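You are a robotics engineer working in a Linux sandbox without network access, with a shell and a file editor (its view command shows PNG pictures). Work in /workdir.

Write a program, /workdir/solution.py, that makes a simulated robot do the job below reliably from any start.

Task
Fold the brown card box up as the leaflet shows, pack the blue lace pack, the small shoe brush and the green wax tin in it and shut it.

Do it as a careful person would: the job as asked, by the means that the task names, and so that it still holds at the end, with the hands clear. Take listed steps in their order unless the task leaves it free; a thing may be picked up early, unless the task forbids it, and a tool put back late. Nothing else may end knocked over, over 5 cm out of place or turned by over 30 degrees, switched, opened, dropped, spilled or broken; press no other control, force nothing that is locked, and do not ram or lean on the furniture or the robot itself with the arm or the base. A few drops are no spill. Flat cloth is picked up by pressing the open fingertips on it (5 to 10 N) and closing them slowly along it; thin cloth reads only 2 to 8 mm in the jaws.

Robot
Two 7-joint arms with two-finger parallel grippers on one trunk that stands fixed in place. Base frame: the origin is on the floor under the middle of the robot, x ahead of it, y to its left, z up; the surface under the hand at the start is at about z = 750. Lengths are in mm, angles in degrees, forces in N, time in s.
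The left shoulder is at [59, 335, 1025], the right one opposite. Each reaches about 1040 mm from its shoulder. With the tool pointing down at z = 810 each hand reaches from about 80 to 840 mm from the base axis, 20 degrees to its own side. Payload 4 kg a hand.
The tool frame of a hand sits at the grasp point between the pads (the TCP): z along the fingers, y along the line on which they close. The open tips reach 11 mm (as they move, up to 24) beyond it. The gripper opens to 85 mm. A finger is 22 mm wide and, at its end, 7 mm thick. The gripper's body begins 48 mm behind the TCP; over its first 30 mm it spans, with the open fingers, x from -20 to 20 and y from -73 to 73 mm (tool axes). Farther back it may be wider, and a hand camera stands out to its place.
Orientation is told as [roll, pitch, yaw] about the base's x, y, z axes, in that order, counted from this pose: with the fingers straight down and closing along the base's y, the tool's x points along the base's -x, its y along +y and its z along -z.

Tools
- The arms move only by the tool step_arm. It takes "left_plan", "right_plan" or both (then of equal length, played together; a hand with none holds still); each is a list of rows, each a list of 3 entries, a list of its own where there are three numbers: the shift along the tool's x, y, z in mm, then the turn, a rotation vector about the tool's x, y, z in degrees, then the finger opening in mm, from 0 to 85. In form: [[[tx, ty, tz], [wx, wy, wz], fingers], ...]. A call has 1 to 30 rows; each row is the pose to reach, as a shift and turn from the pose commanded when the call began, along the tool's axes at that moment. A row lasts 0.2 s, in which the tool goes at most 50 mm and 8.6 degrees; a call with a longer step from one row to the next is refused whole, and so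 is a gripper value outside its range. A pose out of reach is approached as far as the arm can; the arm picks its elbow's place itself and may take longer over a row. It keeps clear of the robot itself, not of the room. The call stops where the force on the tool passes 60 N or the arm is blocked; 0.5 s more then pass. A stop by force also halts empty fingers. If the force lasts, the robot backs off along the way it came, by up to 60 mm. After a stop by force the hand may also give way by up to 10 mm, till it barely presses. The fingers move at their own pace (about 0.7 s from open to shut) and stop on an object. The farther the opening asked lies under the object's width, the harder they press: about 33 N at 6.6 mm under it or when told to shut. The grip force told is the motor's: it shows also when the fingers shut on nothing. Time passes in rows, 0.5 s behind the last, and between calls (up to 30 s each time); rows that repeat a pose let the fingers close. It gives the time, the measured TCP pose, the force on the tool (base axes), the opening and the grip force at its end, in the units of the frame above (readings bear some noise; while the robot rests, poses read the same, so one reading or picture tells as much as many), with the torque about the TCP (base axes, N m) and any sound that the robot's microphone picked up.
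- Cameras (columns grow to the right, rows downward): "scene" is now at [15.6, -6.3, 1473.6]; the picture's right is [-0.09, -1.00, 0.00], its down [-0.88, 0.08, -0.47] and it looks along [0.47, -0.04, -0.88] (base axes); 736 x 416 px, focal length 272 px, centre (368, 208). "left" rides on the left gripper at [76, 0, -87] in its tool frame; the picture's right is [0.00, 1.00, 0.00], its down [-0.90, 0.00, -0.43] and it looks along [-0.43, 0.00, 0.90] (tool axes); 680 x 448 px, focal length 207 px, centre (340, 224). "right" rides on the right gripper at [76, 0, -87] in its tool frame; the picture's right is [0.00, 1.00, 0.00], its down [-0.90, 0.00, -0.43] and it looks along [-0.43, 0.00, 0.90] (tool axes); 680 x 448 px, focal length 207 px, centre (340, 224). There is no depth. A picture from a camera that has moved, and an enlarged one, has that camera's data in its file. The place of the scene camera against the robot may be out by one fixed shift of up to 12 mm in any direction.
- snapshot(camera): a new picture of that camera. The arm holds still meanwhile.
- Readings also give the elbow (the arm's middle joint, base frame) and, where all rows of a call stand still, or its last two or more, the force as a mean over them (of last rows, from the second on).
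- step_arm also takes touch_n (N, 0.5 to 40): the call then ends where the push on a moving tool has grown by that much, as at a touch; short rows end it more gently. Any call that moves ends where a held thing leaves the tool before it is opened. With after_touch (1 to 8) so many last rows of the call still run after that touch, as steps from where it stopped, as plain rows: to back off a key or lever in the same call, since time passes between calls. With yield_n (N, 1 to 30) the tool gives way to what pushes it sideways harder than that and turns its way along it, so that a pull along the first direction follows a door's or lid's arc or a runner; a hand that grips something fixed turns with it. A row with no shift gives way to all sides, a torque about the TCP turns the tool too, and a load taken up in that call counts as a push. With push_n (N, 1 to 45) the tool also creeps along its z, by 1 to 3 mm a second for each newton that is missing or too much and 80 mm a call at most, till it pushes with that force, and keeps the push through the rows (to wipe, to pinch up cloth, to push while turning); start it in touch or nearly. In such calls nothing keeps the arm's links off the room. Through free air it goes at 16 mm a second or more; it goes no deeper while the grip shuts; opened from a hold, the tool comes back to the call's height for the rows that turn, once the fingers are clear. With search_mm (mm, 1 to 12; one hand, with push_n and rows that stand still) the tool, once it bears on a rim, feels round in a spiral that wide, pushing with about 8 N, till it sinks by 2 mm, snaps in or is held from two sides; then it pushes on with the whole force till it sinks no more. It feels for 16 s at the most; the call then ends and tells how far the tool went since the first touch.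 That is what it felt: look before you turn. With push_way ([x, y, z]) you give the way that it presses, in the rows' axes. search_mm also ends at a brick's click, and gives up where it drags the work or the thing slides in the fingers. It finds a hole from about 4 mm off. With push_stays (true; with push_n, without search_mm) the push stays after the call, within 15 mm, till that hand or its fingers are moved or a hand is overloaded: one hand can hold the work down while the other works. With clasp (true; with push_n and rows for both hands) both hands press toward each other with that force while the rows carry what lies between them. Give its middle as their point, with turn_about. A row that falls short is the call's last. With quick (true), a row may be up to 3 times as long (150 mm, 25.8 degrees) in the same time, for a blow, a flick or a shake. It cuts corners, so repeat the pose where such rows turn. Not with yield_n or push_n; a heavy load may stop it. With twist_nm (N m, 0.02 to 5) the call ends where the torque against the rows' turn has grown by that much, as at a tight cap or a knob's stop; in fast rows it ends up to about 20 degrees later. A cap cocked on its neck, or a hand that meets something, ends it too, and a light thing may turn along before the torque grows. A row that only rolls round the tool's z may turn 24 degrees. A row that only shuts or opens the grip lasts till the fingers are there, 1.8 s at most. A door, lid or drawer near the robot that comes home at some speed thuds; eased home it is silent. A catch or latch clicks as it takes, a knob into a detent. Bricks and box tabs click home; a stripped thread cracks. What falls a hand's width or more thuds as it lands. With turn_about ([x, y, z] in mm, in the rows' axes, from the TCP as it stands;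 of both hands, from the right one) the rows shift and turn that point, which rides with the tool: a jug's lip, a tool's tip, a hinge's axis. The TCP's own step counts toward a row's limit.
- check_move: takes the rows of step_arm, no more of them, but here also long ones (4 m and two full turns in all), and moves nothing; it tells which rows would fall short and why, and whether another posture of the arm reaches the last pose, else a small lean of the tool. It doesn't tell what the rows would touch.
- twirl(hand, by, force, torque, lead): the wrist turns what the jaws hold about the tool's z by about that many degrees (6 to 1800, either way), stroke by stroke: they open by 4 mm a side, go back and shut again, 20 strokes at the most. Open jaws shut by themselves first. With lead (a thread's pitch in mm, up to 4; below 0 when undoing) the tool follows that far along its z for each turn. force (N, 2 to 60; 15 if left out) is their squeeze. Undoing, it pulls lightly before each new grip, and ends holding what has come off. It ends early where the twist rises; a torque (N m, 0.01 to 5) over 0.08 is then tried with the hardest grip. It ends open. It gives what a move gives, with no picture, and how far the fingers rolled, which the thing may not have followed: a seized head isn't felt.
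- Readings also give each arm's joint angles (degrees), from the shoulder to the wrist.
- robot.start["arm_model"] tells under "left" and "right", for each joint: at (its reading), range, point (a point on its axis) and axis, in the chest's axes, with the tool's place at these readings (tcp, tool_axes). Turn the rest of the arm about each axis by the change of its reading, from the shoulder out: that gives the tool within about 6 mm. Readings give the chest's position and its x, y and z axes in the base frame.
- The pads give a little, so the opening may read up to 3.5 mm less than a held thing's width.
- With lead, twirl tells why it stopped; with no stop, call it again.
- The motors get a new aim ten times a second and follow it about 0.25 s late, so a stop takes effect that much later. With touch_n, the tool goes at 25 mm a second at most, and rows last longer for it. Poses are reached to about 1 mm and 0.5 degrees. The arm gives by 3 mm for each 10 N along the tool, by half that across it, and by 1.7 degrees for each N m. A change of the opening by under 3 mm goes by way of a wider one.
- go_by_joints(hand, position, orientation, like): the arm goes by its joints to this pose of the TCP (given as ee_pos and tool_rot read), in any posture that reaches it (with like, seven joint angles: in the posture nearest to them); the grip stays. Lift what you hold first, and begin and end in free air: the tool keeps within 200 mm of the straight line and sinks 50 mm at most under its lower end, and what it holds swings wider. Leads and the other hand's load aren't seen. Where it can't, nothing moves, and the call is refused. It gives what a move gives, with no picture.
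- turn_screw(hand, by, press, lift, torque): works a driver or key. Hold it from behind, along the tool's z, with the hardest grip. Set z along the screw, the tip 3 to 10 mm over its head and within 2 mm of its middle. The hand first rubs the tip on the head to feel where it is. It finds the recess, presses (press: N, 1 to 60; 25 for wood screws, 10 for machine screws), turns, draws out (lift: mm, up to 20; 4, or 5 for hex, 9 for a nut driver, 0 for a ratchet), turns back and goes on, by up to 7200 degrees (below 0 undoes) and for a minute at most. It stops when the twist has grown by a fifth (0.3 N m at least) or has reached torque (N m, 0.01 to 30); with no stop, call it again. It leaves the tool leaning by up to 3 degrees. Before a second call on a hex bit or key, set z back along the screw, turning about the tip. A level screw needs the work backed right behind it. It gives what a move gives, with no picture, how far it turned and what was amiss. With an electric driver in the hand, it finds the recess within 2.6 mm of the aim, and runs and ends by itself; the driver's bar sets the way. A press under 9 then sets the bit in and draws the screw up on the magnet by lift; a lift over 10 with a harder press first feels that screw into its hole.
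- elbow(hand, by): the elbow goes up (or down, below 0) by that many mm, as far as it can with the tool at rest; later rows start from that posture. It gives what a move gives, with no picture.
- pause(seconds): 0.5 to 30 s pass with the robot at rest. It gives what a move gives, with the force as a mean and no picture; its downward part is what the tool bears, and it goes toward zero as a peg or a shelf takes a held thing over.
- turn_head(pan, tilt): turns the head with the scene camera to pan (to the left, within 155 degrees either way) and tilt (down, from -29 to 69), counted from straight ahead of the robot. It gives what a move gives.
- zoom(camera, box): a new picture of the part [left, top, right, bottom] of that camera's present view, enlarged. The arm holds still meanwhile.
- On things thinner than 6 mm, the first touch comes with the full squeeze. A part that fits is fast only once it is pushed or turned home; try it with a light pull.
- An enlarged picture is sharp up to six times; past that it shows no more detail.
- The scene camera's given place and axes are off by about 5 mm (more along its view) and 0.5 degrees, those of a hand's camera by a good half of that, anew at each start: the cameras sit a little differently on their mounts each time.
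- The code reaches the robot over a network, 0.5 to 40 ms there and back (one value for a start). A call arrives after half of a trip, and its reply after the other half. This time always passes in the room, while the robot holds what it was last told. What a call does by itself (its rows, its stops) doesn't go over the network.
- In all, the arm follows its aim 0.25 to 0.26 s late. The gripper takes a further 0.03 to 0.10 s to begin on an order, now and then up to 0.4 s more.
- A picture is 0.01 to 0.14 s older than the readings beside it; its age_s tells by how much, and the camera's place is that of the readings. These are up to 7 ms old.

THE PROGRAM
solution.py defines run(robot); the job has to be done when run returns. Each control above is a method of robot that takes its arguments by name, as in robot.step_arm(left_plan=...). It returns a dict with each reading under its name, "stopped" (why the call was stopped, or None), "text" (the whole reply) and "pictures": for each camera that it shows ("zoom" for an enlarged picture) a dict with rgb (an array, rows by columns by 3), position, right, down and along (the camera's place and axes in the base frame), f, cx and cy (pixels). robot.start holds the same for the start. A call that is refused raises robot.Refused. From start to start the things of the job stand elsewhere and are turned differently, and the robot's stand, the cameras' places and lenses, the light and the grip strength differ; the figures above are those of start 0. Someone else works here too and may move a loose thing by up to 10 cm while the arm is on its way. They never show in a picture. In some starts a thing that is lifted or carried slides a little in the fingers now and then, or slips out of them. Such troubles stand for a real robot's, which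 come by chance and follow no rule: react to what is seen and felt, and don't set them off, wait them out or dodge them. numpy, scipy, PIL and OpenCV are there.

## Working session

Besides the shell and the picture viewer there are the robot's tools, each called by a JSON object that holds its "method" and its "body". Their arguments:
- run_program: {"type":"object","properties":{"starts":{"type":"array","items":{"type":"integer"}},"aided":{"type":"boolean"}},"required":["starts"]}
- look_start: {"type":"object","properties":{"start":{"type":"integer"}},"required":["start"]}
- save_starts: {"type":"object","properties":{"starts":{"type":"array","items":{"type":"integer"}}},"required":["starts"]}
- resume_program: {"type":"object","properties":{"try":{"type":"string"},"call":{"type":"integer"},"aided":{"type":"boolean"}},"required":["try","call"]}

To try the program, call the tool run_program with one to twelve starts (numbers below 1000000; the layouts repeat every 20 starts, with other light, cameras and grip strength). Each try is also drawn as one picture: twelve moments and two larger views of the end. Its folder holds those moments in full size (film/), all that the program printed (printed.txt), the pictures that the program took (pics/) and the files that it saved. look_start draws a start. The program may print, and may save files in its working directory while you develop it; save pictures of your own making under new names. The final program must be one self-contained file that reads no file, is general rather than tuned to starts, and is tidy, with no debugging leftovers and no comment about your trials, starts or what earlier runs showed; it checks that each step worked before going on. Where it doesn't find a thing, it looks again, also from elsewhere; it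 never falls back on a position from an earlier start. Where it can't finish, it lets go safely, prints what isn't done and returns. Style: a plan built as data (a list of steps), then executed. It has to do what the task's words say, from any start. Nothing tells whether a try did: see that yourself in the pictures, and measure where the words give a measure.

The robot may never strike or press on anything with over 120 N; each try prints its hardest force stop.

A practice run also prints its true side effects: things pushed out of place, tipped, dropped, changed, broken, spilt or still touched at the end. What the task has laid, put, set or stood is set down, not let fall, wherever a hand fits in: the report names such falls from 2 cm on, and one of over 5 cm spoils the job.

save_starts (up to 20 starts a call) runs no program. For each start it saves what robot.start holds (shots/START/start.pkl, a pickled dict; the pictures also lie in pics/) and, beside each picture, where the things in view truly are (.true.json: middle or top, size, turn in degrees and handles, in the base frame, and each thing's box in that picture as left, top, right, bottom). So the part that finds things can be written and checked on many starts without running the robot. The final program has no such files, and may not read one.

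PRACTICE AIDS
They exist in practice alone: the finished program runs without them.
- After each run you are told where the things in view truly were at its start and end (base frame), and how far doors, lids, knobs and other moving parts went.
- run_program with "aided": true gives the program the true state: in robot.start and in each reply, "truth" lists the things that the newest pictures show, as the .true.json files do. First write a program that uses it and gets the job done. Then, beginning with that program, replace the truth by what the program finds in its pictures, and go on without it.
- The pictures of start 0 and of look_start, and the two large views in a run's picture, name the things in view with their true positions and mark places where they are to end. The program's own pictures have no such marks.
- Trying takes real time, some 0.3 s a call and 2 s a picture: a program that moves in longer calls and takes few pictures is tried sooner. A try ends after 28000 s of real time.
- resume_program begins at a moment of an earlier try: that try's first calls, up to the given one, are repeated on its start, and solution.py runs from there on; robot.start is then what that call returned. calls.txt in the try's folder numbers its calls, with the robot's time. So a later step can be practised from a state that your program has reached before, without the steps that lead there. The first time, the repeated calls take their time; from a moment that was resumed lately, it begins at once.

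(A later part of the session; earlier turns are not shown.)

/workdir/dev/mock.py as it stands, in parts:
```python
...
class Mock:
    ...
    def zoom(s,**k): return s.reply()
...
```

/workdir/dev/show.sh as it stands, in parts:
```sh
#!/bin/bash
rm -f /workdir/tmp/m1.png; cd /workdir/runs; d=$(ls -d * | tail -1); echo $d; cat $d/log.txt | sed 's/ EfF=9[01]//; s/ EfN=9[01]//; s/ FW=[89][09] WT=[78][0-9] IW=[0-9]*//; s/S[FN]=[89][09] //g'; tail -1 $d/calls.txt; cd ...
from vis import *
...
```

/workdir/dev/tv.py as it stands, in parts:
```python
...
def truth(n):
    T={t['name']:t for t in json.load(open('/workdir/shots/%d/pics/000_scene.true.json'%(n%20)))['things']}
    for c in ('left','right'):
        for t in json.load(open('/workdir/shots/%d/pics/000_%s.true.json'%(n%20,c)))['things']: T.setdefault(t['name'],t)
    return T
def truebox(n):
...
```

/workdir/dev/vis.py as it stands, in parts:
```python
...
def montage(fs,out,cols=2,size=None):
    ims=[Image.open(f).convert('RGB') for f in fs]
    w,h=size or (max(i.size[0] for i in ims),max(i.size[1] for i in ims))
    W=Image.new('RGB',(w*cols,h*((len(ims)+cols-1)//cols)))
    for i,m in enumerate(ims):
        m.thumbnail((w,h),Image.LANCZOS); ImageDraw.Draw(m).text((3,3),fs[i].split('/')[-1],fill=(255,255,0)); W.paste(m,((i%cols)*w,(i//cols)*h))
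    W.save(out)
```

```bash
cd /workdir/runs; for r in 019 024 025 027; do echo "=== $r"; cut -c1-210 ${r}_start0/log.txt | sed 's/ WT=[0-9]* / /'; done
```

```text
=== 019
   stopped: row 5 (right hand): the force on the tool changed
#5 pinched t=8.4 L[-85.1 402.2 227.7] F[-1 -1 0] w85 R[1.0 82.0 3.0] F[0.8 -1.0 3.9] w58.3/32 |  | box[0.8 1.2 2.0] y0 t0
#7 carried t=10.1 L[41.3 420.1 227.6] F[-1 0 0] w85 R[-0.2 82.7 3.1] F[-0.9 -0.6 -0.9] w58.3/32 |  | box[0.0 2.0 2.0] y0 t0
#11 under t=16.3 L[138.8 52.4 10.5] F[0 0 -0] w0 R[-1.2 82.7 19.4] F[0.7 0.2 -0.5] w58.3/31 |  | box[-1.0 2.0 17.0] y0 t7
#13 phi20 t=17.8 L[133.0 53.0 8.1] F[4 -1 -0] w0 R[-1.5 83.8 9.7] F[-3.3 0.2 3.8] w58.3/32 | BW=1 SF=15 SN=3 | box[-1.0 3.0 8.0] y0 t4
#15 phi45 t=19.4 L[122.9 52.4 13.6] F[4 -2 -2] w0 R[-1.5 83.6 3.0] F[-4.8 0.0 16.7] w58.3/32 | SF=44 SN=1 | box[-1.0 3.0 2.0] y0 t0
#17 phi100 t=21.3 L[93.0 52.5 26.9] F[5 -1 -0] w0 R[-1.5 83.6 2.7] F[-3.8 -0.4 16.1] w58.3/32 | SF=97 SN=1 | box[-1.0 3.0 2.0] y0 t0
   J  [10 69 -33 59 -11 64 152] [-19 55 -44 120 -6 9 88]
#22 rest t=26.3 L[0.8 239.6 169.4] F[-0 -1 0] w0 R[-0.1 82.2 3.2] F[-0.9 0.1 0.0] w58.3/32 | SF=47 SN=1 | box[0.0 1.0 2.0] y0 t0
#25 under t=31.1 L[-138.2 52.9 8.9] F[-0 0 0] w0 R[1.7 82.8 16.0] F[-0.3 0.0 0.4] w58.3/32 | BW=1 SF=47 SN=1 | box[2.0 2.0 15.0] y0 t8
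#27 phi20 t=32.6 L[-131.7 52.1 8.1] F[-3 0 -1] w0 R[2.5 82.4 8.8] F[2.6 -0.3 5.9] w58.3/31 | SF=47 SN=14 | box[2.0 1.0 8.0] y0 t4
#29 phi45 t=34.2 L[-122.8 52.6 12.9] F[-6 1 -2] w0 R[3.3 82.7 2.6] F[3.4 0.0 10.5] w58.3/32 | SF=47 SN=41 | box[3.0 2.0 2.0] y0 t0
#31 phi100 t=36.1 L[-91.3 51.4 27.1] F[-4 -1 2] w0 R[3.6 82.4 2.6] F[5.3 -1.1 11.3] w58.3/32 | SF=47 SN=95 | box[4.0 1.0 2.0] y0 t0
   J  [85 40 20 115 46 14 67] [-19 54 -43 119 -5 10 87]
#35 rest t=41.3 L[-0.7 238.9 169.8] F[0 -1 -1] w0 R[-0.1 82.8 3.3] F[-0.5 0.2 -0.1] w58.3/32 | SF=47 SN=46 | box[0.0 2.0 2.0] y0 t0
=== 024
   frame [430.0 -148.0 750.0] 0.0
#7 press t=46.8 L[-0.9 237.2 169.8] F[0 1 1] w0 R[0.1 -36.0 8.6] F[-1.6 -1.8 18.5] w0.3/22 | SF=47 SN=46 | box[0.0 0.0 1.0] y0 t0
   resync left [1.4 0.5 1.8]
#10 over t=52.7 L[64.1 39.0 24.6] F[8 1 10] w0 R[-0.4 -35.3 8.3] F[-3.9 -0.7 19.2] w0.3/23 | SF=142 SN=46 EbF=-14 EfF=-14 | box[0.0 0.0 1.0] y0 t0
#12 held t=58.2 L[62.2 39.3 22.2] F[6 0 7] w0 R[-0.5 -35.3 8.3] F[-2.4 -1.3 19.1] w0.3/23 | SF=147 SN=46 EbF=-28 EfF=-28 | box[-1.0 0.0 1.0] y0 t0
#14 rest t=60.8 L[118.5 38.7 102.6] F[-0 0 -0] w0 R[-0.4 -35.3 8.3] F[-3.2 -1.9 20.0] w0.3/23 | SF=85 SN=46 EbF=-12 EfF=-12 | box[-1.0 0.0 1.0] y0 t0
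   resync left [-0.2 -0.1 -1.7]
#18 over t=67.9 L[-59.8 30.3 22.3] F[-10 5 15] w0 R[3.4 -35.6 8.3] F[1.0 -0.1 17.9] w0.3/22 | SF=85 SN=144 EbF=-12 EbN=-18 EfF=-12 EfN=-18 | box[4.0 0.0 1.0] y-1 t0
#20 held t=73.4 L[-57.2 30.3 18.8] F[-6 1 8] w0 R[3.4 -35.7 8.3] F[2.1 -0.6 17.2] w0.3/22 | SF=85 SN=150 EbF=-12 EbN=-42 EfF=-12 EfN=-42 | box[5.0 0.0 1.0] y-1 t0
#22 rest t=76.1 L[-119.5 31.6 103.4] F[-1 0 -1] w0 R[3.4 -35.7 8.3] F[2.0 -0.6 18.3] w0.3/23 | SF=85 SN=86 EbF=-12 EbN=-18 EfF=-12 EfN=-18 | box[5.0 0.0 1.0] y-1 t0
   frame [435.0 -148.0 750.0] -1.0
   resync left [-1.3 0.9 -0.7]
#28 ear t=81.6 L[-58.2 38.7 24.4] F[1 0 -0] w0 R[0.0 -36.7 8.3] F[1.7 -2.0 18.5] w0.3/23 | SF=85 SN=82 EbF=-12 EbN=-18 EfF=-12 EfN=156 | box[1.0 -1.0 1.0] y-1 t0
#31 rest t=85.3 L[-60.2 112.6 99.9] F[-0 -0 0] w0 R[-0.1 -36.7 8.3] F[1.7 -3.0 18.3] w0.3/24 | SF=85 SN=80 EbF=-12 EbN=-18 EfF=-12 EfN=84 | box[1.0 -1.0 1.0] y-1 t0
   resync left [1.8 0.3 2.0]
#35 ear t=91.8 L[58.0 38.1 22.7] F[-1 0 0] w0 R[-0.2 -36.6 8.3] F[2.2 -1.7 18.4] w0.3/23 | SF=82 SN=80 EbF=-12 EbN=-18 EfF=152 EfN=84 | box[1.0 -1.0 1.0] y-1 t0
#38 rest t=95.5 L[59.9 111.6 97.3] F[0 -0 -1] w0 R[-0.2 -36.6 8.3] F[2.0 -1.5 18.3] w0.3/23 | SF=80 SN=80 EbF=-12 EbN=-18 EfF=82 EfN=84 | box[1.0 -1.0 1.0] y-1 t0
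#41 swap t=98.1 L[-1.6 238.3 169.6] F[-0 0 0] w0 R[0.3 -150.7 130.1] F[0.1 -0.9 -0.2] w0.3/26 | SF=80 SN=80 EbF=-12 EbN=-18 | box[0.0 -1.0 2.0] y-1 t0
   frame [435.0 -149.0 750.0] -2.0
#46 press t=103.6 L[0.5 49.8 2.6] F[-3 5 16] w0 R[2.7 -149.2 130.0] F[-0.6 -0.7 0.0] w0.3/26 | SF=80 SN=80 EbF=-12 EbN=-18 EfF=82 EfN=84 | box[0.0 0.0 1.0] y0 t0
#49 ear t=109.8 L[0.7 49.4 2.6] F[-3 4 17] w0 R[-61.6 -42.6 23.5] F[0.5 -0.3 -0.1] w0.3/26 | SF=80 SN=80 EbF=-12 EbN=156 EfF=82 EfN=84 | box[0.0 -1.0 1.0] y0 t0
#52 rest t=114.5 L[0.9 49.3 2.6] F[-3 4 17] w0 R[-66.1 -110.6 97.5] F[0.6 0.3 -0.3] w0.3/26 | SF=80 SN=80 EbN=87 EfF=82 EfN=84 | box[0.0 -1.0 1.0] y0 t0
#56 ear t=121.1 L[1.1 49.0 2.6] F[-3 3 16] w0 R[60.8 -43.9 23.4] F[-0.4 -0.4 0.0] w0.3/26 | SF=79 SN=80 EbF=154 EbN=87 EfF=82 EfN=84 | box[1.0 -1.0 1.0] y0 t0
#59 rest t=125.8 L[1.2 48.9 2.6] F[-1 5 16] w0 R[66.5 -109.5 98.6] F[0.4 -0.2 -0.4] w0.3/26 | SF=78 SN=80 EbF=86 EbN=87 EfF=82 EfN=84 | box[1.0 -1.0 1.0] y0 t0
#61 done t=129.3 L[-0.8 239.6 168.3] F[0 -1 -0] w0 R[0.8 -220.3 260.0] F[-1.1 -0.2 1.0] w0.3/26 | EbF=86 EbN=87 EfF=82 EfN=84 | box[0.0 -1.0 2.0] y0 t0
=== 025
#4 nudge t=134.1 L[-94.8 20.0 33.6] F[0 -0 0] w0 R[0.6 -219.3 259.9] F[-1.3 0.2 0.9] w0.0/26 | SF=78 SN=80 EbF=86 EbN=86 EfF=82 EfN=84 | box[10.0 -0.7 1.0] y-2 t0
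#6 rest t=136.0 L[-119.3 20.7 113.0] F[-0 0 -0] w0 R[0.6 -219.3 259.9] F[-0.0 0.2 -0.3] w0.0/26 | SF=78 SN=80 EbF=86 EbN=86 EfF=82 EfN=84 | box[10.0 -0.7 1.0] y-2 t0
   frame [445.0 -151.0 750.0] -4.0
   J  [15 24 -9 98 -13 54 -10] [-53 17 -44 96 -3 74 99]
#13 grip t=152.7 L[50.4 216.2 93.4] F[1 -1 -0] w0 R[88.7 -34.4 17.7] F[-0.3 -0.2 -0.5] w2.7/28 | SF=82 SN=80 EbF=86 EbN=86 EfF=82 | box[-0.1 1.0 2.0] y0 t0
#15 lift t=154.8 L[49.8 194.0 6.2] F[-1 -0 0] w0 R[88.6 -36.8 38.9] F[-0.5 0.4 -0.6] w2.7/28 | BW=1 SF=81 EbF=86 EbN=86 EfF=82 EfN=84 LID=1 | box[0.1 -1.0 21.0] y0 t5
#17 under t=155.6 L[50.5 176.5 6.3] F[0 0 -1] w0 R[88.7 -36.6 38.9] F[0.5 0.0 -0.1] w2.7/27 | BW=1 SF=81 EbF=86 EbN=86 EfF=82 EfN=84 LID=1 | box[0.0 0.0 21.0] y0 t5
#19 fw30 t=157.5 L[49.6 162.7 36.0] F[1 1 -1] w0 R[87.4 -33.8 17.8] F[-2.6 -0.2 12.0] w3.1/28 | SF=89 EbF=86 EbN=86 EfF=82 EfN=84 FW=24 IW=8 | box[0.0 0.0 2.0] y0 t0
#21 fw78 t=159.2 L[50.0 102.3 83.8] F[0 1 -1] w0 R[87.7 -33.8 17.7] F[-2.3 -1.8 12.3] w3.1/27 | SF=89 EbF=86 EbN=86 EfF=88 EfN=85 FW=72 IW=7 | box[0.9 1.1 2.0] y0 t0
#25 r30 t=160.6 L[20.3 72.5 80.1] F[0 3 3] w15 R[87.5 -33.9 17.7] F[-2.4 -0.8 10.6] w3.1/28 | SF=89 SN=80 EbF=86 EbN=86 EfF=90 EfN=92 FW=91 IW=11 | box[0.0 0.0 1.0] y0 t0
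#27 r90 t=162.9 L[10.9 57.6 47.5] F[1 0 3] w43 R[87.3 -34.0 17.7] F[-2.5 -0.8 11.4] w3.4/28 | SF=89 SN=85 EbF=86 EbN=86 EfF=90 EfN=98 FW=90 IW=11 | box[0.0 0.0 1.0] y1 t0
   stopped: stopped in row 4 (left hand): the held thing left the tool; the commanded pose is now the measured one
=== 027
#3 r140 t=165.1 L[-0.7 59.0 13.7] F[-0 -1 2] w42 R[87.0 -33.8 17.7] F[-2.1 -1.9 11.2] w3.1/28 | SF=90 SN=90 EbF=86 EbN=86 EfF=90 EfN=92 FW=90 IW=38 | box[0.0 0.0 1.0] y1 t0
#7 r152 t=166.0 L[-0.1 62.9 12.1] F[-1 -2 4] w31 R[87.4 -33.6 17.7] F[-2.8 -0.6 11.5] w3.1/28 | SF=90 SN=90 EbF=86 EbN=86 EfF=90 EfN=91 FW=90 IW=50 | box[0.0 0.0 1.0] y1 t0
#9 w26 t=167.0 L[0.2 66.4 11.0] F[-2 4 11] w25 R[87.4 -33.5 17.7] F[-1.8 -0.8 9.4] w3.1/28 | SF=90 SN=90 EbF=86 EbN=86 EfF=90 EfN=90 FW=90 IW=61 | box[0.9 1.1 1.0] y1 t0
#11 w22 t=168.4 L[0.3 67.4 11.2] F[-1 4 9] w23 R[87.6 -33.6 17.7] F[-1.1 -1.8 9.5] w3.1/27 | SF=90 SN=90 EbF=86 EbN=86 EfF=90 EfN=90 FW=89 IW=67 | box[1.0 0.1 1.0] y1 t0
#13 w18 t=169.4 L[0.2 68.2 11.1] F[-1 2 10] w22 R[87.7 -33.6 17.7] F[-1.7 -2.0 10.5] w3.1/28 | SF=90 SN=89 EbF=86 EbN=86 EfF=90 EfN=90 FW=89 IW=75 | box[1.0 0.1 1.0] y1 t0
#15 w14 t=170.8 L[0.2 69.4 11.4] F[-1 3 9] w19 R[87.7 -33.6 17.7] F[-0.6 -1.0 10.9] w3.1/27 | SF=90 SN=89 EbF=86 EbN=86 EfF=90 EfN=90 FW=89 IW=86 | box[1.0 0.1 1.0] y1 t0
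#17 w10 t=171.8 L[0.1 70.2 11.5] F[0 1 9] w17 R[87.7 -33.6 17.7] F[-1.3 -0.9 10.5] w3.1/28 | SF=90 SN=89 EbF=86 EbN=86 EfF=90 EfN=90 FW=89 IW=93 | box[1.0 0.1 1.0] y1 t0
#19 lean4 t=173.2 L[0.4 72.6 10.9] F[-1 3 10] w11 R[87.7 -34.3 17.7] F[-2.6 -3.2 11.0] w3.1/28 | SF=90 SN=89 EbF=86 EbN=86 EfF=90 EfN=90 FW=90 IW=109 | box[1.0 0.1 1.0] y1 t0
#21 lean8 t=174.1 L[0.4 72.2 11.0] F[1 -5 6] w12 R[87.3 -34.2 17.9] F[-2.8 -0.9 10.4] w3.1/28 | SF=90 SN=89 EbF=86 EbN=86 EfF=90 EfN=90 FW=90 IW=108 | box[1.0 0.1 2.0] y0 t0
#23 lean12 t=175.1 L[0.4 71.4 10.9] F[3 -5 6] w15 R[87.2 -33.9 18.4] F[-2.1 -0.1 11.0] w3.1/28 | SF=90 SN=89 EbF=86 EbN=86 EfF=90 EfN=90 FW=89 IW=105 | box[-0.1 1.0 2.0] y0 t0
    heard: click, click
#25 lean0 t=176.7 L[0.8 74.1 9.8] F[-1 5 7] w10 R[87.5 -33.4 17.7] F[-0.8 -0.8 7.9] w3.1/27 | SF=89 SN=89 EbF=86 EbN=86 EfF=90 EfN=90 FW=90 IW=101 | box[0.9 1.1 1.0] y0 t0
brown card box inner wall [0.1 70.2 51.0]
brown card box front wall [-0.4 77.2 1.0]
brown card box wall top [-0.4 77.2 49.0]
brown card box back wall [1.3 -76.1 1.0]
#28 open t=177.9 L[-1.2 73.6 6.0] F[-1 0 0] w26 R[87.5 -33.4 17.7] F[-1.6 -0.9 9.7] w3.1/28 | SF=89 SN=89 EbF=86 EbN=86 EfF=90 EfN=90 FW=90 IW=99 | box[0.9 1.1 2.0] y0 t0
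#30 off t=179.2 L[-0.6 72.2 68.1] F[-0 -1 -0] w26 R[87.6 -33.4 17.7] F[-1.4 -0.8 9.7] w3.1/28 | SF=89 SN=89 EbF=86 EbN=86 EfF=90 EfN=90 FW=90 IW=99 | box[0.9 1.1 2.0] y0 t0
```

```bash
cd /workdir/runs; for r in 028 031; do echo "=== $r"; cat ${r}_start0/log.txt | sed 's/ EfF=9[01]//; s/ EfN=9[01]//; s/ FW=[89][09] WT=[78][0-9] IW=[0-9]*//; s/S[FN]=[89][09] //g' | cut -c1-200; done; ls 0{19,24,25,27,28,31}_start0/pics/*zoom.png
```

```text
=== 028
#3 wall t=182.1 L[-5.3 73.3 11.5] F[1 -1 0] w10 R[86.7 -35.0 17.6] F[-1.2 -0.7 10.1] w3.1/28 | EbF=86 EbN=86 | box[0.0 0.0 2.0] y-0 t0
   J  [47 46 14 90 -14 45 -31] [-59 62 -55 86 11 66 16]
#9 lift t=194.3 L[-5.9 75.2 12.8] F[0 0 -1] w9 R[-1.1 -319.8 6.2] F[0.2 0.2 0.0] w0.0/26 | EbF=86 EbN=86 | box[-0.9 1.1 9.0] y0 t5
#12 back up t=198.6 L[-4.9 73.3 11.1] F[-1 -0 5] w9 R[0.7 -30.9 205.0] F[-0.5 -2.7 0.1] w0.0/26 | LID=16 FL=2 | box[1.0 -0.1 2.0] y0 t1
#15 rest t=204.0 L[-6.0 73.3 11.2] F[-1 1 4] w9 R[-0.6 -250.6 244.5] F[0.8 0.0 0.7] w0.0/26 | BW=39 EbF=86 EbN=87 FL=2 | box[-1.0 0.1 1.0] y0 t0
#20 fork in t=206.9 L[-5.9 73.4 11.1] F[-2 0 6] w9 R[-103.7 -183.8 93.4] F[0.5 -0.4 -1.0] w70.0/0 | EbF=86 EbN=86 LID=3 FL=1 | box[0.0 0.0 1.0] y0 t0
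#22 fork shut t=209.3 L[-5.7 73.7 11.0] F[-1 -0 6] w9 R[-105.1 -190.4 100.3] F[-0.6 -0.4 -0.4] w2.8/28 | EbF=86 EbN=86 LID=3 FL=1 | box[0.0 0.0 2.0] y0 t0
#24 forked t=215.0 L[-5.0 74.0 10.7] F[0 1 5] w9 R[-76.3 -85.5 152.8] F[-1.3 -2.0 3.2] w3.4/28 | BW=74 EbN=88 LID=7 FL=1 WN=105 | box[0.1 1.0 1.0] y0 t0
#29 fork out t=221.0 L[-5.8 73.7 10.8] F[-3 0 6] w9 R[-106.3 -235.5 189.2] F[-0.0 -0.4 0.8] w24.0/0 | BW=38 EbF=86 EbN=86 FL=1 WN=54 | box[0.0 0.0 2.0] y0 t0
#31 vee in t=225.4 L[-5.7 73.7 10.6] F[-2 1 6] w9 R[-91.0 -211.4 81.5] F[0.1 0.6 -0.3] w43.0/0 | EbF=86 EbN=86 LID=2 FL=1 WN=53 | box[0.0 0.0 1.0] y0 t0
#33 vee up t=228.5 L[-5.7 74.2 10.5] F[-1 0 6] w9 R[-90.5 -75.1 154.9] F[-0.4 0.0 0.1] w43.0/0 | BW=86 EbN=89 LID=8 FL=1 WN=53 | box[0.1 1.0 2.0] y0 t0
#35 vee 110 t=231.2 L[-3.5 74.1 10.4] F[4 -1 5] w10 R[-82.5 -60.7 148.1] F[-3.1 -1.3 0.2] w27.4/1 | BW=86 EbN=89 LID=9 FL=1 WN=98 | box[3.1 0.8 2.0] y1 t0
#37 vee flat t=233.8 L[-0.2 74.6 10.7] F[7 -1 3] w10 R[-68.5 -69.0 148.8] F[-6.3 -0.9 1.8] w9.5/4 | BW=86 EbN=89 LID=10 FL=1 WN=148 | box[9.1 1.4 2.0] y3 t0
#41 vee open t=239.0 L[-5.2 74.1 10.2] F[-1 0 7] w9 R[-87.2 -64.4 151.4] F[-0.6 -1.3 0.3] w36.7/0 | BW=86 EbN=89 LID=9 FL=1 WN=82 | box[0.1 1.0 2.0] y0 t0
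#43 rest t=242.6 L[-6.2 73.9 9.9] F[-0 0 4] w9 R[-118.4 -264.2 159.5] F[-0.7 0.8 0.1] w36.7/0 | BW=39 EbF=86 EbN=86 FL=1 WN=82 | box[-0.9 1.1 2.0] y0 t0
#48 fork in t=247.8 L[-6.1 74.0 9.7] F[-1 0 6] w9 R[103.2 -184.6 94.8] F[-0.2 -0.2 -0.5] w70.4/0 | EbF=86 EbN=86 LID=3 FL=1 | box[0.0 1.0 1.0] y0 t0
#50 fork shut t=250.1 L[-6.2 74.1 9.6] F[-2 -0 5] w9 R[105.0 -190.3 101.0] F[-0.3 -0.8 0.2] w2.8/28 | EbF=86 EbN=86 LID=3 FL=1 | box[0.0 1.0 1.0] y0 t0
#52 forked t=255.8 L[-6.4 74.6 9.4] F[-1 1 6] w9 R[76.7 -85.9 153.4] F[-0.9 0.3 0.5] w3.3/28 | EbF=88 EbN=88 LID=8 FL=1 WF=104 | box[0.0 1.0 2.0] y0 t0
#57 fork out t=261.8 L[-6.2 74.0 9.2] F[-1 -0 1] w9 R[105.7 -235.9 188.6] F[0.4 0.5 -1.4] w23.9/0 | BW=37 EbF=86 EbN=86 FL=1 WF=53 | box[0.0 1.0 1.0] y0 t0
#59 vee in t=266.1 L[-6.1 74.0 9.0] F[2 -1 2] w9 R[91.7 -210.9 81.6] F[-0.1 0.1 0.3] w42.9/0 | EbF=86 EbN=86 LID=2 FL=1 WF=53 | box[-1.0 1.0 2.0] y0 t0
#61 vee up t=269.2 L[-6.1 74.2 9.0] F[1 0 7] w9 R[90.8 -73.5 155.2] F[-0.4 -1.5 1.9] w42.9/0 | BW=86 EbN=89 LID=9 FL=1 WF=53 | box[0.0 1.0 2.0] y0 t0
#63 vee 110 t=272.3 L[-7.5 73.4 8.9] F[-3 0 5] w10 R[83.4 -61.1 148.4] F[3.2 -0.4 0.3] w29.0/0 | BW=86 EbF=89 LID=9 FL=1 WF=96 | box[-3.0 0.0 2.0] y-1 t0
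#65 vee flat t=274.9 L[-9.4 73.6 9.1] F[-6 1 4] w10 R[67.9 -68.7 148.7] F[5.0 -1.0 0.0] w6.9/7 | BW=88 EbF=89 LID=8 FL=1 WF=166 | box[-7.0 0.0 2.0] y-2 t0
#69 vee open t=280.1 L[-6.4 74.4 8.8] F[-0 1 3] w9 R[86.5 -64.7 151.4] F[0.3 -0.2 -0.1] w35.4/0 | BW=86 EbF=89 LID=9 FL=1 WF=94 | box[-1.0 1.0 2.0] y0 t0
#71 rest t=283.1 L[-6.7 74.1 8.8] F[-1 0 2] w9 R[117.9 -264.6 158.4] F[-0.8 -1.0 -0.1] w35.4/0 | BW=40 EbF=86 EbN=87 FL=1 WF=94 | box[-1.0 1.0 1.0] y0 t0
#74 fork in t=285.7 L[-6.4 74.2 8.8] F[-0 -0 1] w9 R[27.8 -211.6 147.3] F[0.2 0.4 0.1] w70.4/0 | EbN=86 LID=3 FL=1 WF=94 WN=82 | box[-1.0 1.0 1.0] y0 t0
#76 fork shut t=288.2 L[-6.5 74.1 8.7] F[-1 0 5] w9 R[29.8 -216.9 152.7] F[0.7 -0.1 -0.1] w2.6/28 | EbF=86 EbN=86 LID=3 FL=1 WF=94 | box[-1.0 1.0 2.0] y0 t0
#78 forked t=292.4 L[-6.4 74.2 8.7] F[-1 -0 4] w9 R[30.0 -240.1 92.2] F[-0.8 0.7 0.9] w3.0/28 | EbN=86 LID=3 FL=104 WF=94 WN=82 | box[-1.0 1.0 1.0] y0 t0
#83 fork out t=296.9 L[-6.3 74.2 8.7] F[-1 1 3] w9 R[43.3 -189.8 202.4] F[0.2 0.7 -0.6] w24.1/0 | EbF=86 EbN=86 LID=3 FL=53 WF=94 | box[-1.0 1.0 2.0] y0 t0
   stopped: stopped in row 17 (right hand): the arm was blocked (forearm on something outside); the commanded pose is now the measured one
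=== 031
   J  [8 28 -6 116 -64 46 38] [-61 59 -43 106 -14 53 37]
#7 hold t=308.1 L[0.3 67.4 53.4] F[-2 2 11] w0 R[-0.4 -232.3 72.1] F[-0.5 0.3 -0.4] w53.7/0 | BW=38 LID=3 FL=53 WF=94 WN=82 | box[0.5 1.0 1.0] y0 t0
#9 120 t=311.2 L[0.3 67.7 53.4] F[-2 2 12] w0 R[-0.1 -29.5 132.4] F[0.6 -1.3 -0.6] w53.7/0 | BW=90 LID=29 FL=53 WF=94 WN=82 | box[0.5 1.0 2.0] y0 t0
#11 144 t=313.6 L[0.3 67.3 53.4] F[-1 1 12] w0 R[0.0 -59.2 52.8] F[0.3 -2.2 2.6] w53.7/1 | BW=90 EbF=90 EbN=90 LID=49 FL=53 WF=94 WN=86 | box[0.5 1.0 1.0] y0 t0
#15 over flap t=315.8 L[-0.6 51.1 152.1] F[0 0 0] w27 R[0.3 -58.5 52.8] F[0.4 -0.4 1.7] w54.2/1 | BW=90 EbF=90 EbN=90 WT=81 IW=98 LID=48 FL=53 WF=94 WN=86 | box[0.5 3.0 1.0] y0 t0
#17 flap in t=317.9 L[0.3 41.9 105.2] F[0 3 2] w27 R[0.0 -57.3 49.5] F[0.2 -3.3 3.0] w54.2/1 | BW=90 EbF=90 EbN=90 LID=60 FL=102 WF=94 WN=87 | box[0.5 -3.0 1.0] y0 t0
#20 169 t=319.4 L[0.9 51.0 65.6] F[-0 4 2] w28 R[0.5 -55.8 39.4] F[0.3 -2.8 1.4] w54.2/2 | BW=86 EbF=89 EbN=89 LID=82 FL=94 WF=94 WN=87 | box[0.5 -1.0 1.0] y0 t0
#23 flap free t=321.0 L[0.5 67.7 67.5] F[1 -0 -0] w44 R[-0.0 -54.3 38.7] F[-0.4 0.1 0.3] w54.1/0 | BW=86 EbF=89 EbN=89 LID=83 FL=92 WF=94 WN=87 | box[-0.5 2.0 1.0] y0 t0
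#26 home t=323.6 L[0.0 70.4 39.5] F[0 0 2] w44 R[-0.1 -54.0 32.4] F[-0.3 -0.1 0.5] w54.1/0 | BW=88 EbF=90 EbN=90 LID=94 FL=85 WF=93 WN=88 | box[-1.5 2.0 1.0] y0 t0
#30 right off t=330.5 L[0.0 70.5 39.1] F[-0 0 0] w44 R[0.0 -107.9 105.6] F[0.8 0.1 -0.8] w54.1/0 | BW=88 LID=94 FL=85 WF=93 WN=88 | box[-1.5 2.0 1.0] y0 t0
#32 left off t=332.8 L[0.2 70.2 104.5] F[-0 1 1] w44 R[-0.0 -107.6 105.4] F[1.0 -0.8 -0.2] w54.1/0 | BW=88 EbF=89 EbN=90 LID=94 FL=85 WF=93 WN=88 | box[-1.5 2.0 1.0] y0 t0
#35 wait t=342.8 L[-0.2 199.5 140.3] F[0 0 -0] w0 R[-0.0 -107.7 105.4] F[0.6 -0.2 0.4] w54.1/0 | BW=88 EbF=89 EbN=90 LID=94 WF=93 WN=88 | box[-1.5 2.0 1.0] y0 t0
[('back wall', 87.5), ('lid', 94.5), ('left lid wing', 93.0), ('right lid wing', 87.8)]
#37 wait t=351.4 L[-0.2 199.5 140.3] F[-1 -1 -0] w0 R[-0.0 -107.7 105.4] F[-0.1 -0.3 -0.3] w54.1/0 | BW=88 EbF=89 EbN=90 LID=94 WF=93 WN=88 | box[-1.5 2.0 1.0] y0 t0
[('back wall', 87.5), ('lid', 94.5), ('left lid wing', 93.0), ('right lid wing', 87.8)]
#39 wait t=359.9 L[-0.2 199.5 140.3] F[1 0 1] w0 R[-0.0 -107.7 105.4] F[-0.4 -0.3 -0.2] w54.1/0 | BW=88 EbF=89 EbN=90 LID=94 WF=93 WN=88 | box[-1.5 2.0 1.0] y0 t0
[('back wall', 87.5), ('lid', 94.5), ('left lid wing', 93.0), ('right lid wing', 87.8)]
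019_start0/pics/021_zoom.png
019_start0/pics/035_zoom.png
024_start0/pics/073_zoom.png
024_start0/pics/089_zoom.png
024_start0/pics/115_zoom.png
025_start0/pics/120_zoom.png
025_start0/pics/144_zoom.png
025_start0/pics/149_zoom.png
027_start0/pics/154_zoom.png
027_start0/pics/159_zoom.png
027_start0/pics/180_zoom.png
027_start0/pics/185_zoom.png
028_start0/pics/187_zoom.png
028_start0/pics/205_zoom.png
028_start0/pics/213_zoom.png
028_start0/pics/226_zoom.png
028_start0/pics/241_zoom.png
028_start0/pics/254_zoom.png
028_start0/pics/267_zoom.png
031_start0/pics/294_zoom.png
031_start0/pics/299_zoom.png
031_start0/pics/302_zoom.png
031_start0/pics/308_zoom.png
031_start0/pics/321_zoom.png
```

```bash
cd /workdir/dev; python3 -c "
from vis import *
fs=['../runs/019_start0/pics/021_zoom.png','../runs/024_start0/pics/073_zoom.png','../runs/024_start0/pics/115_zoom.png','../runs/027_start0/pics/185_zoom.png','../runs/028_start0/pics/205_zoom.png','../runs/031_start0/pics/321_zoom.png']
montage(fs,'../tmp/m1.png',2,(736,416))"; ls ../runs/028_start0/pics | tr '\n' ' '; cat ../runs/028_start0/pics/205_zoom.json
```

```text
187_zoom.json 187_zoom.png 188_scene.json 188_scene.png 190_scene.json 190_scene.png 197_scene.json 197_scene.png 200_scene.json 200_scene.png 203_scene.json 203_scene.png 204_scene.json 204_scene.png 205_zoom.json 205_zoom.png 208_scene.json 208_scene.png 210_scene.json 210_scene.png 212_scene.json 212_scene.png 213_zoom.json 213_zoom.png 217_scene.json 217_scene.png 219_scene.json 219_scene.png 221_scene.json 221_scene.png 223_scene.json 223_scene.png 225_scene.json 225_scene.png 226_zoom.json 226_zoom.png 229_scene.json 229_scene.png 231_scene.json 231_scene.png 236_scene.json 236_scene.png 238_scene.json 238_scene.png 240_scene.json 240_scene.png 241_zoom.json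 241_zoom.png 245_scene.json 245_scene.png 247_scene.json 247_scene.png 249_scene.json 249_scene.png 251_scene.json 251_scene.png 253_scene.json 253_scene.png 254_zoom.json 254_zoom.png 257_scene.json 257_scene.png 259_scene.json 259_scene.png 262_scene.json 262_scene.png 264_scene.json 264_scene.png 266_scene.json 266_scene.png 267_zoom.json 267_zoom.png 271_scene.json 271_scene.png {"position": [15.5, -6.2, 1473.6], "right": [-0.0877, -0.9962, 0.0], "down": [-0.8779, 0.0773, -0.4726], "along": [0.4708, -0.0414, -0.8813], "f": 806.8, "cx": 243.4, "cy": 346.0, "age_s": 0.043}
```

View /workdir/tmp/m1.png

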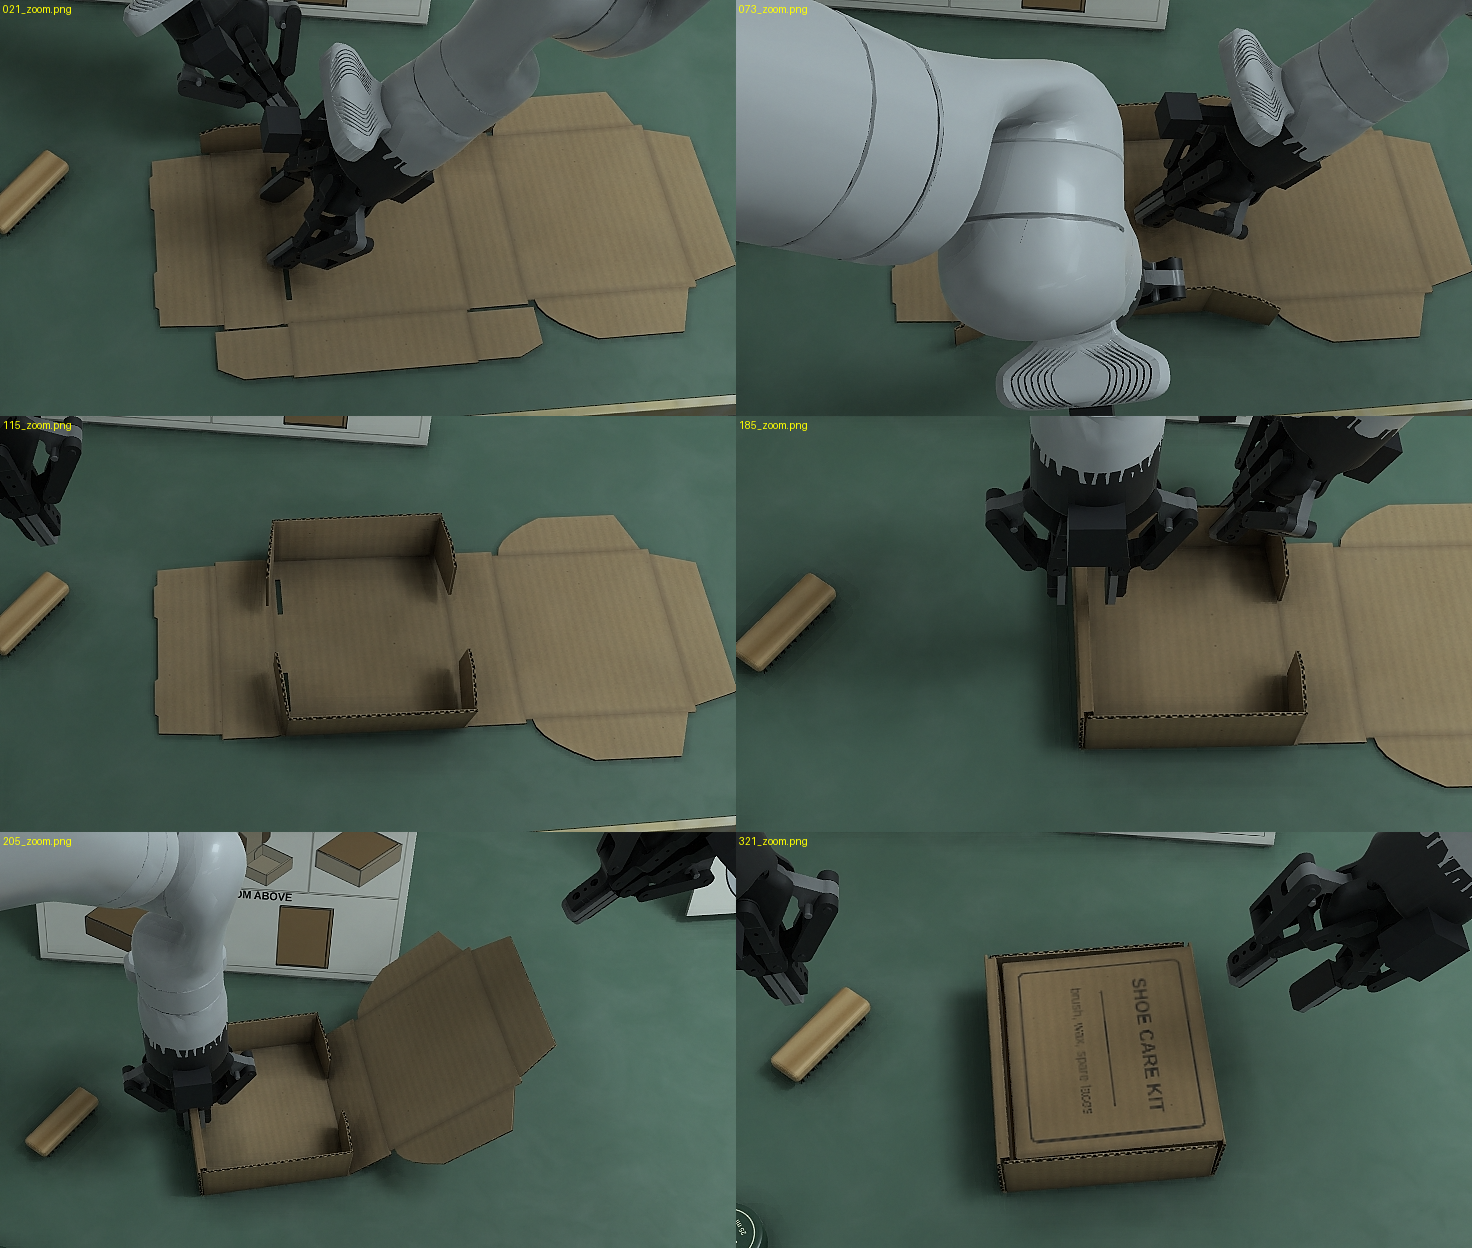

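```bash
cd /workdir/dev; python3 -c "
from vis import *
import glob
fs=['../runs/032_start104/pics/017_scene.png','../runs/032_start113/pics/017_scene.png','../runs/032_start117/pics/021_zoom.png',sorted(glob.glob('../runs/032_start117/pics/*zoom.png'))[-1],sorted(glob.glob('../runs/032_start108/pics/*left.png'))[2],sorted(glob.glob('../runs/032_start108/pics/*left.png'))[6]]
print(fs)
montage(fs,'../tmp/m1.png',2,(736,448))"; python3 - <<'E'
exec(open('/workdir/dev/tv.py').read())
for n in range(20):
    T=truth(n); b=truebox(n); L=T.get('leaflet')
    print(n,'%4.0f %4.0f %3.0f z%.0f'%(*b,T['brown card box']['centre'][2]),'leaf',L and (L['centre'],L['yaw']),[(T[k]['centre'][:2],T[k]['yaw']) for k in ('blue lace pack','small shoe brush','green wax tin')])
print(T['leaflet'],T['green wax tin'],T['small shoe brush'],T['blue lace pack'])
E
```

```text
['../runs/032_start104/pics/017_scene.png', '../runs/032_start113/pics/017_scene.png', '../runs/032_start117/pics/021_zoom.png', '../runs/032_start117/pics/071_zoom.png', '../runs/032_start108/pics/026_left.png', '../runs/032_start108/pics/041_left.png']
0  478 -141 -11 z751 leaf None [([572.0, 273.0], 110.0), ([479.0, 139.0], -42.0), ([315.0, 201.0], 30.0)]
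1  466 -100 -30 z751 leaf ([739.0, -49.0, 883.0], -88.0) [([318.0, 229.0], -52.0), ([498.0, 230.0], 121.0), ([478.0, 127.0], 99.0)]
2  470  -48   2 z751 leaf ([791.0, -177.0, 883.0], -92.0) [([302.0, 95.0], 40.0), ([445.0, 271.0], -145.0), ([633.0, 155.0], 45.0)]
3  473 -114   0 z751 leaf None [([308.0, 67.0], -61.0), ([642.0, 154.0], 157.0), ([464.0, 183.0], -89.0)]
4  326 -141  -7 z751 leaf ([685.0, -54.0, 883.0], -92.0) [([246.0, 98.0], 113.0), ([328.0, 203.0], -164.0), ([476.0, 186.0], -77.0)]
5  463 -118  12 z751 leaf None [([364.0, 143.0], 27.0), ([474.0, 212.0], 108.0), ([684.0, 172.0], 104.0)]
6  379  -95  32 z751 leaf ([714.0, -126.0, 883.0], -79.0) [([467.0, 269.0], -88.0), ([576.0, 180.0], 27.0), ([555.0, 285.0], -43.0)]
7  373  -41   8 z751 leaf ([712.0, -223.0, 883.0], -103.0) [([424.0, 238.0], 87.0), ([587.0, 202.0], 87.0), ([629.0, 86.0], -162.0)]
8  451  -60   1 z751 leaf ([721.0, -65.0, 883.0], -82.0) [([413.0, 253.0], 87.0), ([543.0, 218.0], -24.0), ([257.0, 79.0], 103.0)]
9  470 -149 -26 z751 leaf None [([423.0, 227.0], 5.0), ([503.0, 166.0], -179.0), ([631.0, 212.0], 164.0)]
10  396  -54  18 z751 leaf None [([295.0, 223.0], -127.0), ([424.0, 278.0], 52.0), ([581.0, 261.0], -177.0)]
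11  367  -48 -10 z751 leaf ([675.0, -150.0, 883.0], -91.0) [([336.0, 278.0], -133.0), ([441.0, 290.0], 68.0), ([547.0, 185.0], -114.0)]
12  523  -67   8 z751 leaf None [([353.0, 296.0], 119.0), ([410.0, 142.0], -7.0), ([518.0, 276.0], 62.0)]
13  457 -134 -46 z751 leaf ([756.0, -187.0, 883.0], -93.0) [([392.0, 86.0], -172.0), ([427.0, 232.0], -120.0), ([520.0, 91.0], -97.0)]
14  423  -54  14 z751 leaf None [([461.0, 252.0], 20.0), ([485.0, 340.0], 137.0), ([588.0, 132.0], 80.0)]
15  425 -105 -26 z751 leaf None [([421.0, 231.0], -81.0), ([489.0, 144.0], 90.0), ([605.0, 139.0], 0.0)]
16  436 -103 -30 z751 leaf ([762.0, -210.0, 883.0], -85.0) [([352.0, 171.0], -145.0), ([558.0, 254.0], -159.0), ([468.0, 153.0], 162.0)]
17  443  -96 -23 z751 leaf ([716.0, -145.0, 883.0], -100.0) [([425.0, 358.0], -126.0), ([385.0, 160.0], -179.0), ([581.0, 169.0], 143.0)]
18  424  -24 -22 z751 leaf ([747.0, -145.0, 883.0], -96.0) [([472.0, 258.0], -44.0), ([329.0, 233.0], 139.0), ([624.0, 203.0], -164.0)]
19  345   40   6 z751 leaf None [([588.0, 339.0], 80.0), ([451.0, 329.0], -86.0), ([347.0, 337.0], 41.0)]Traceback (most recent call last):
  File "<stdin>", line 5, in <module>
KeyError: 'leaflet'
```

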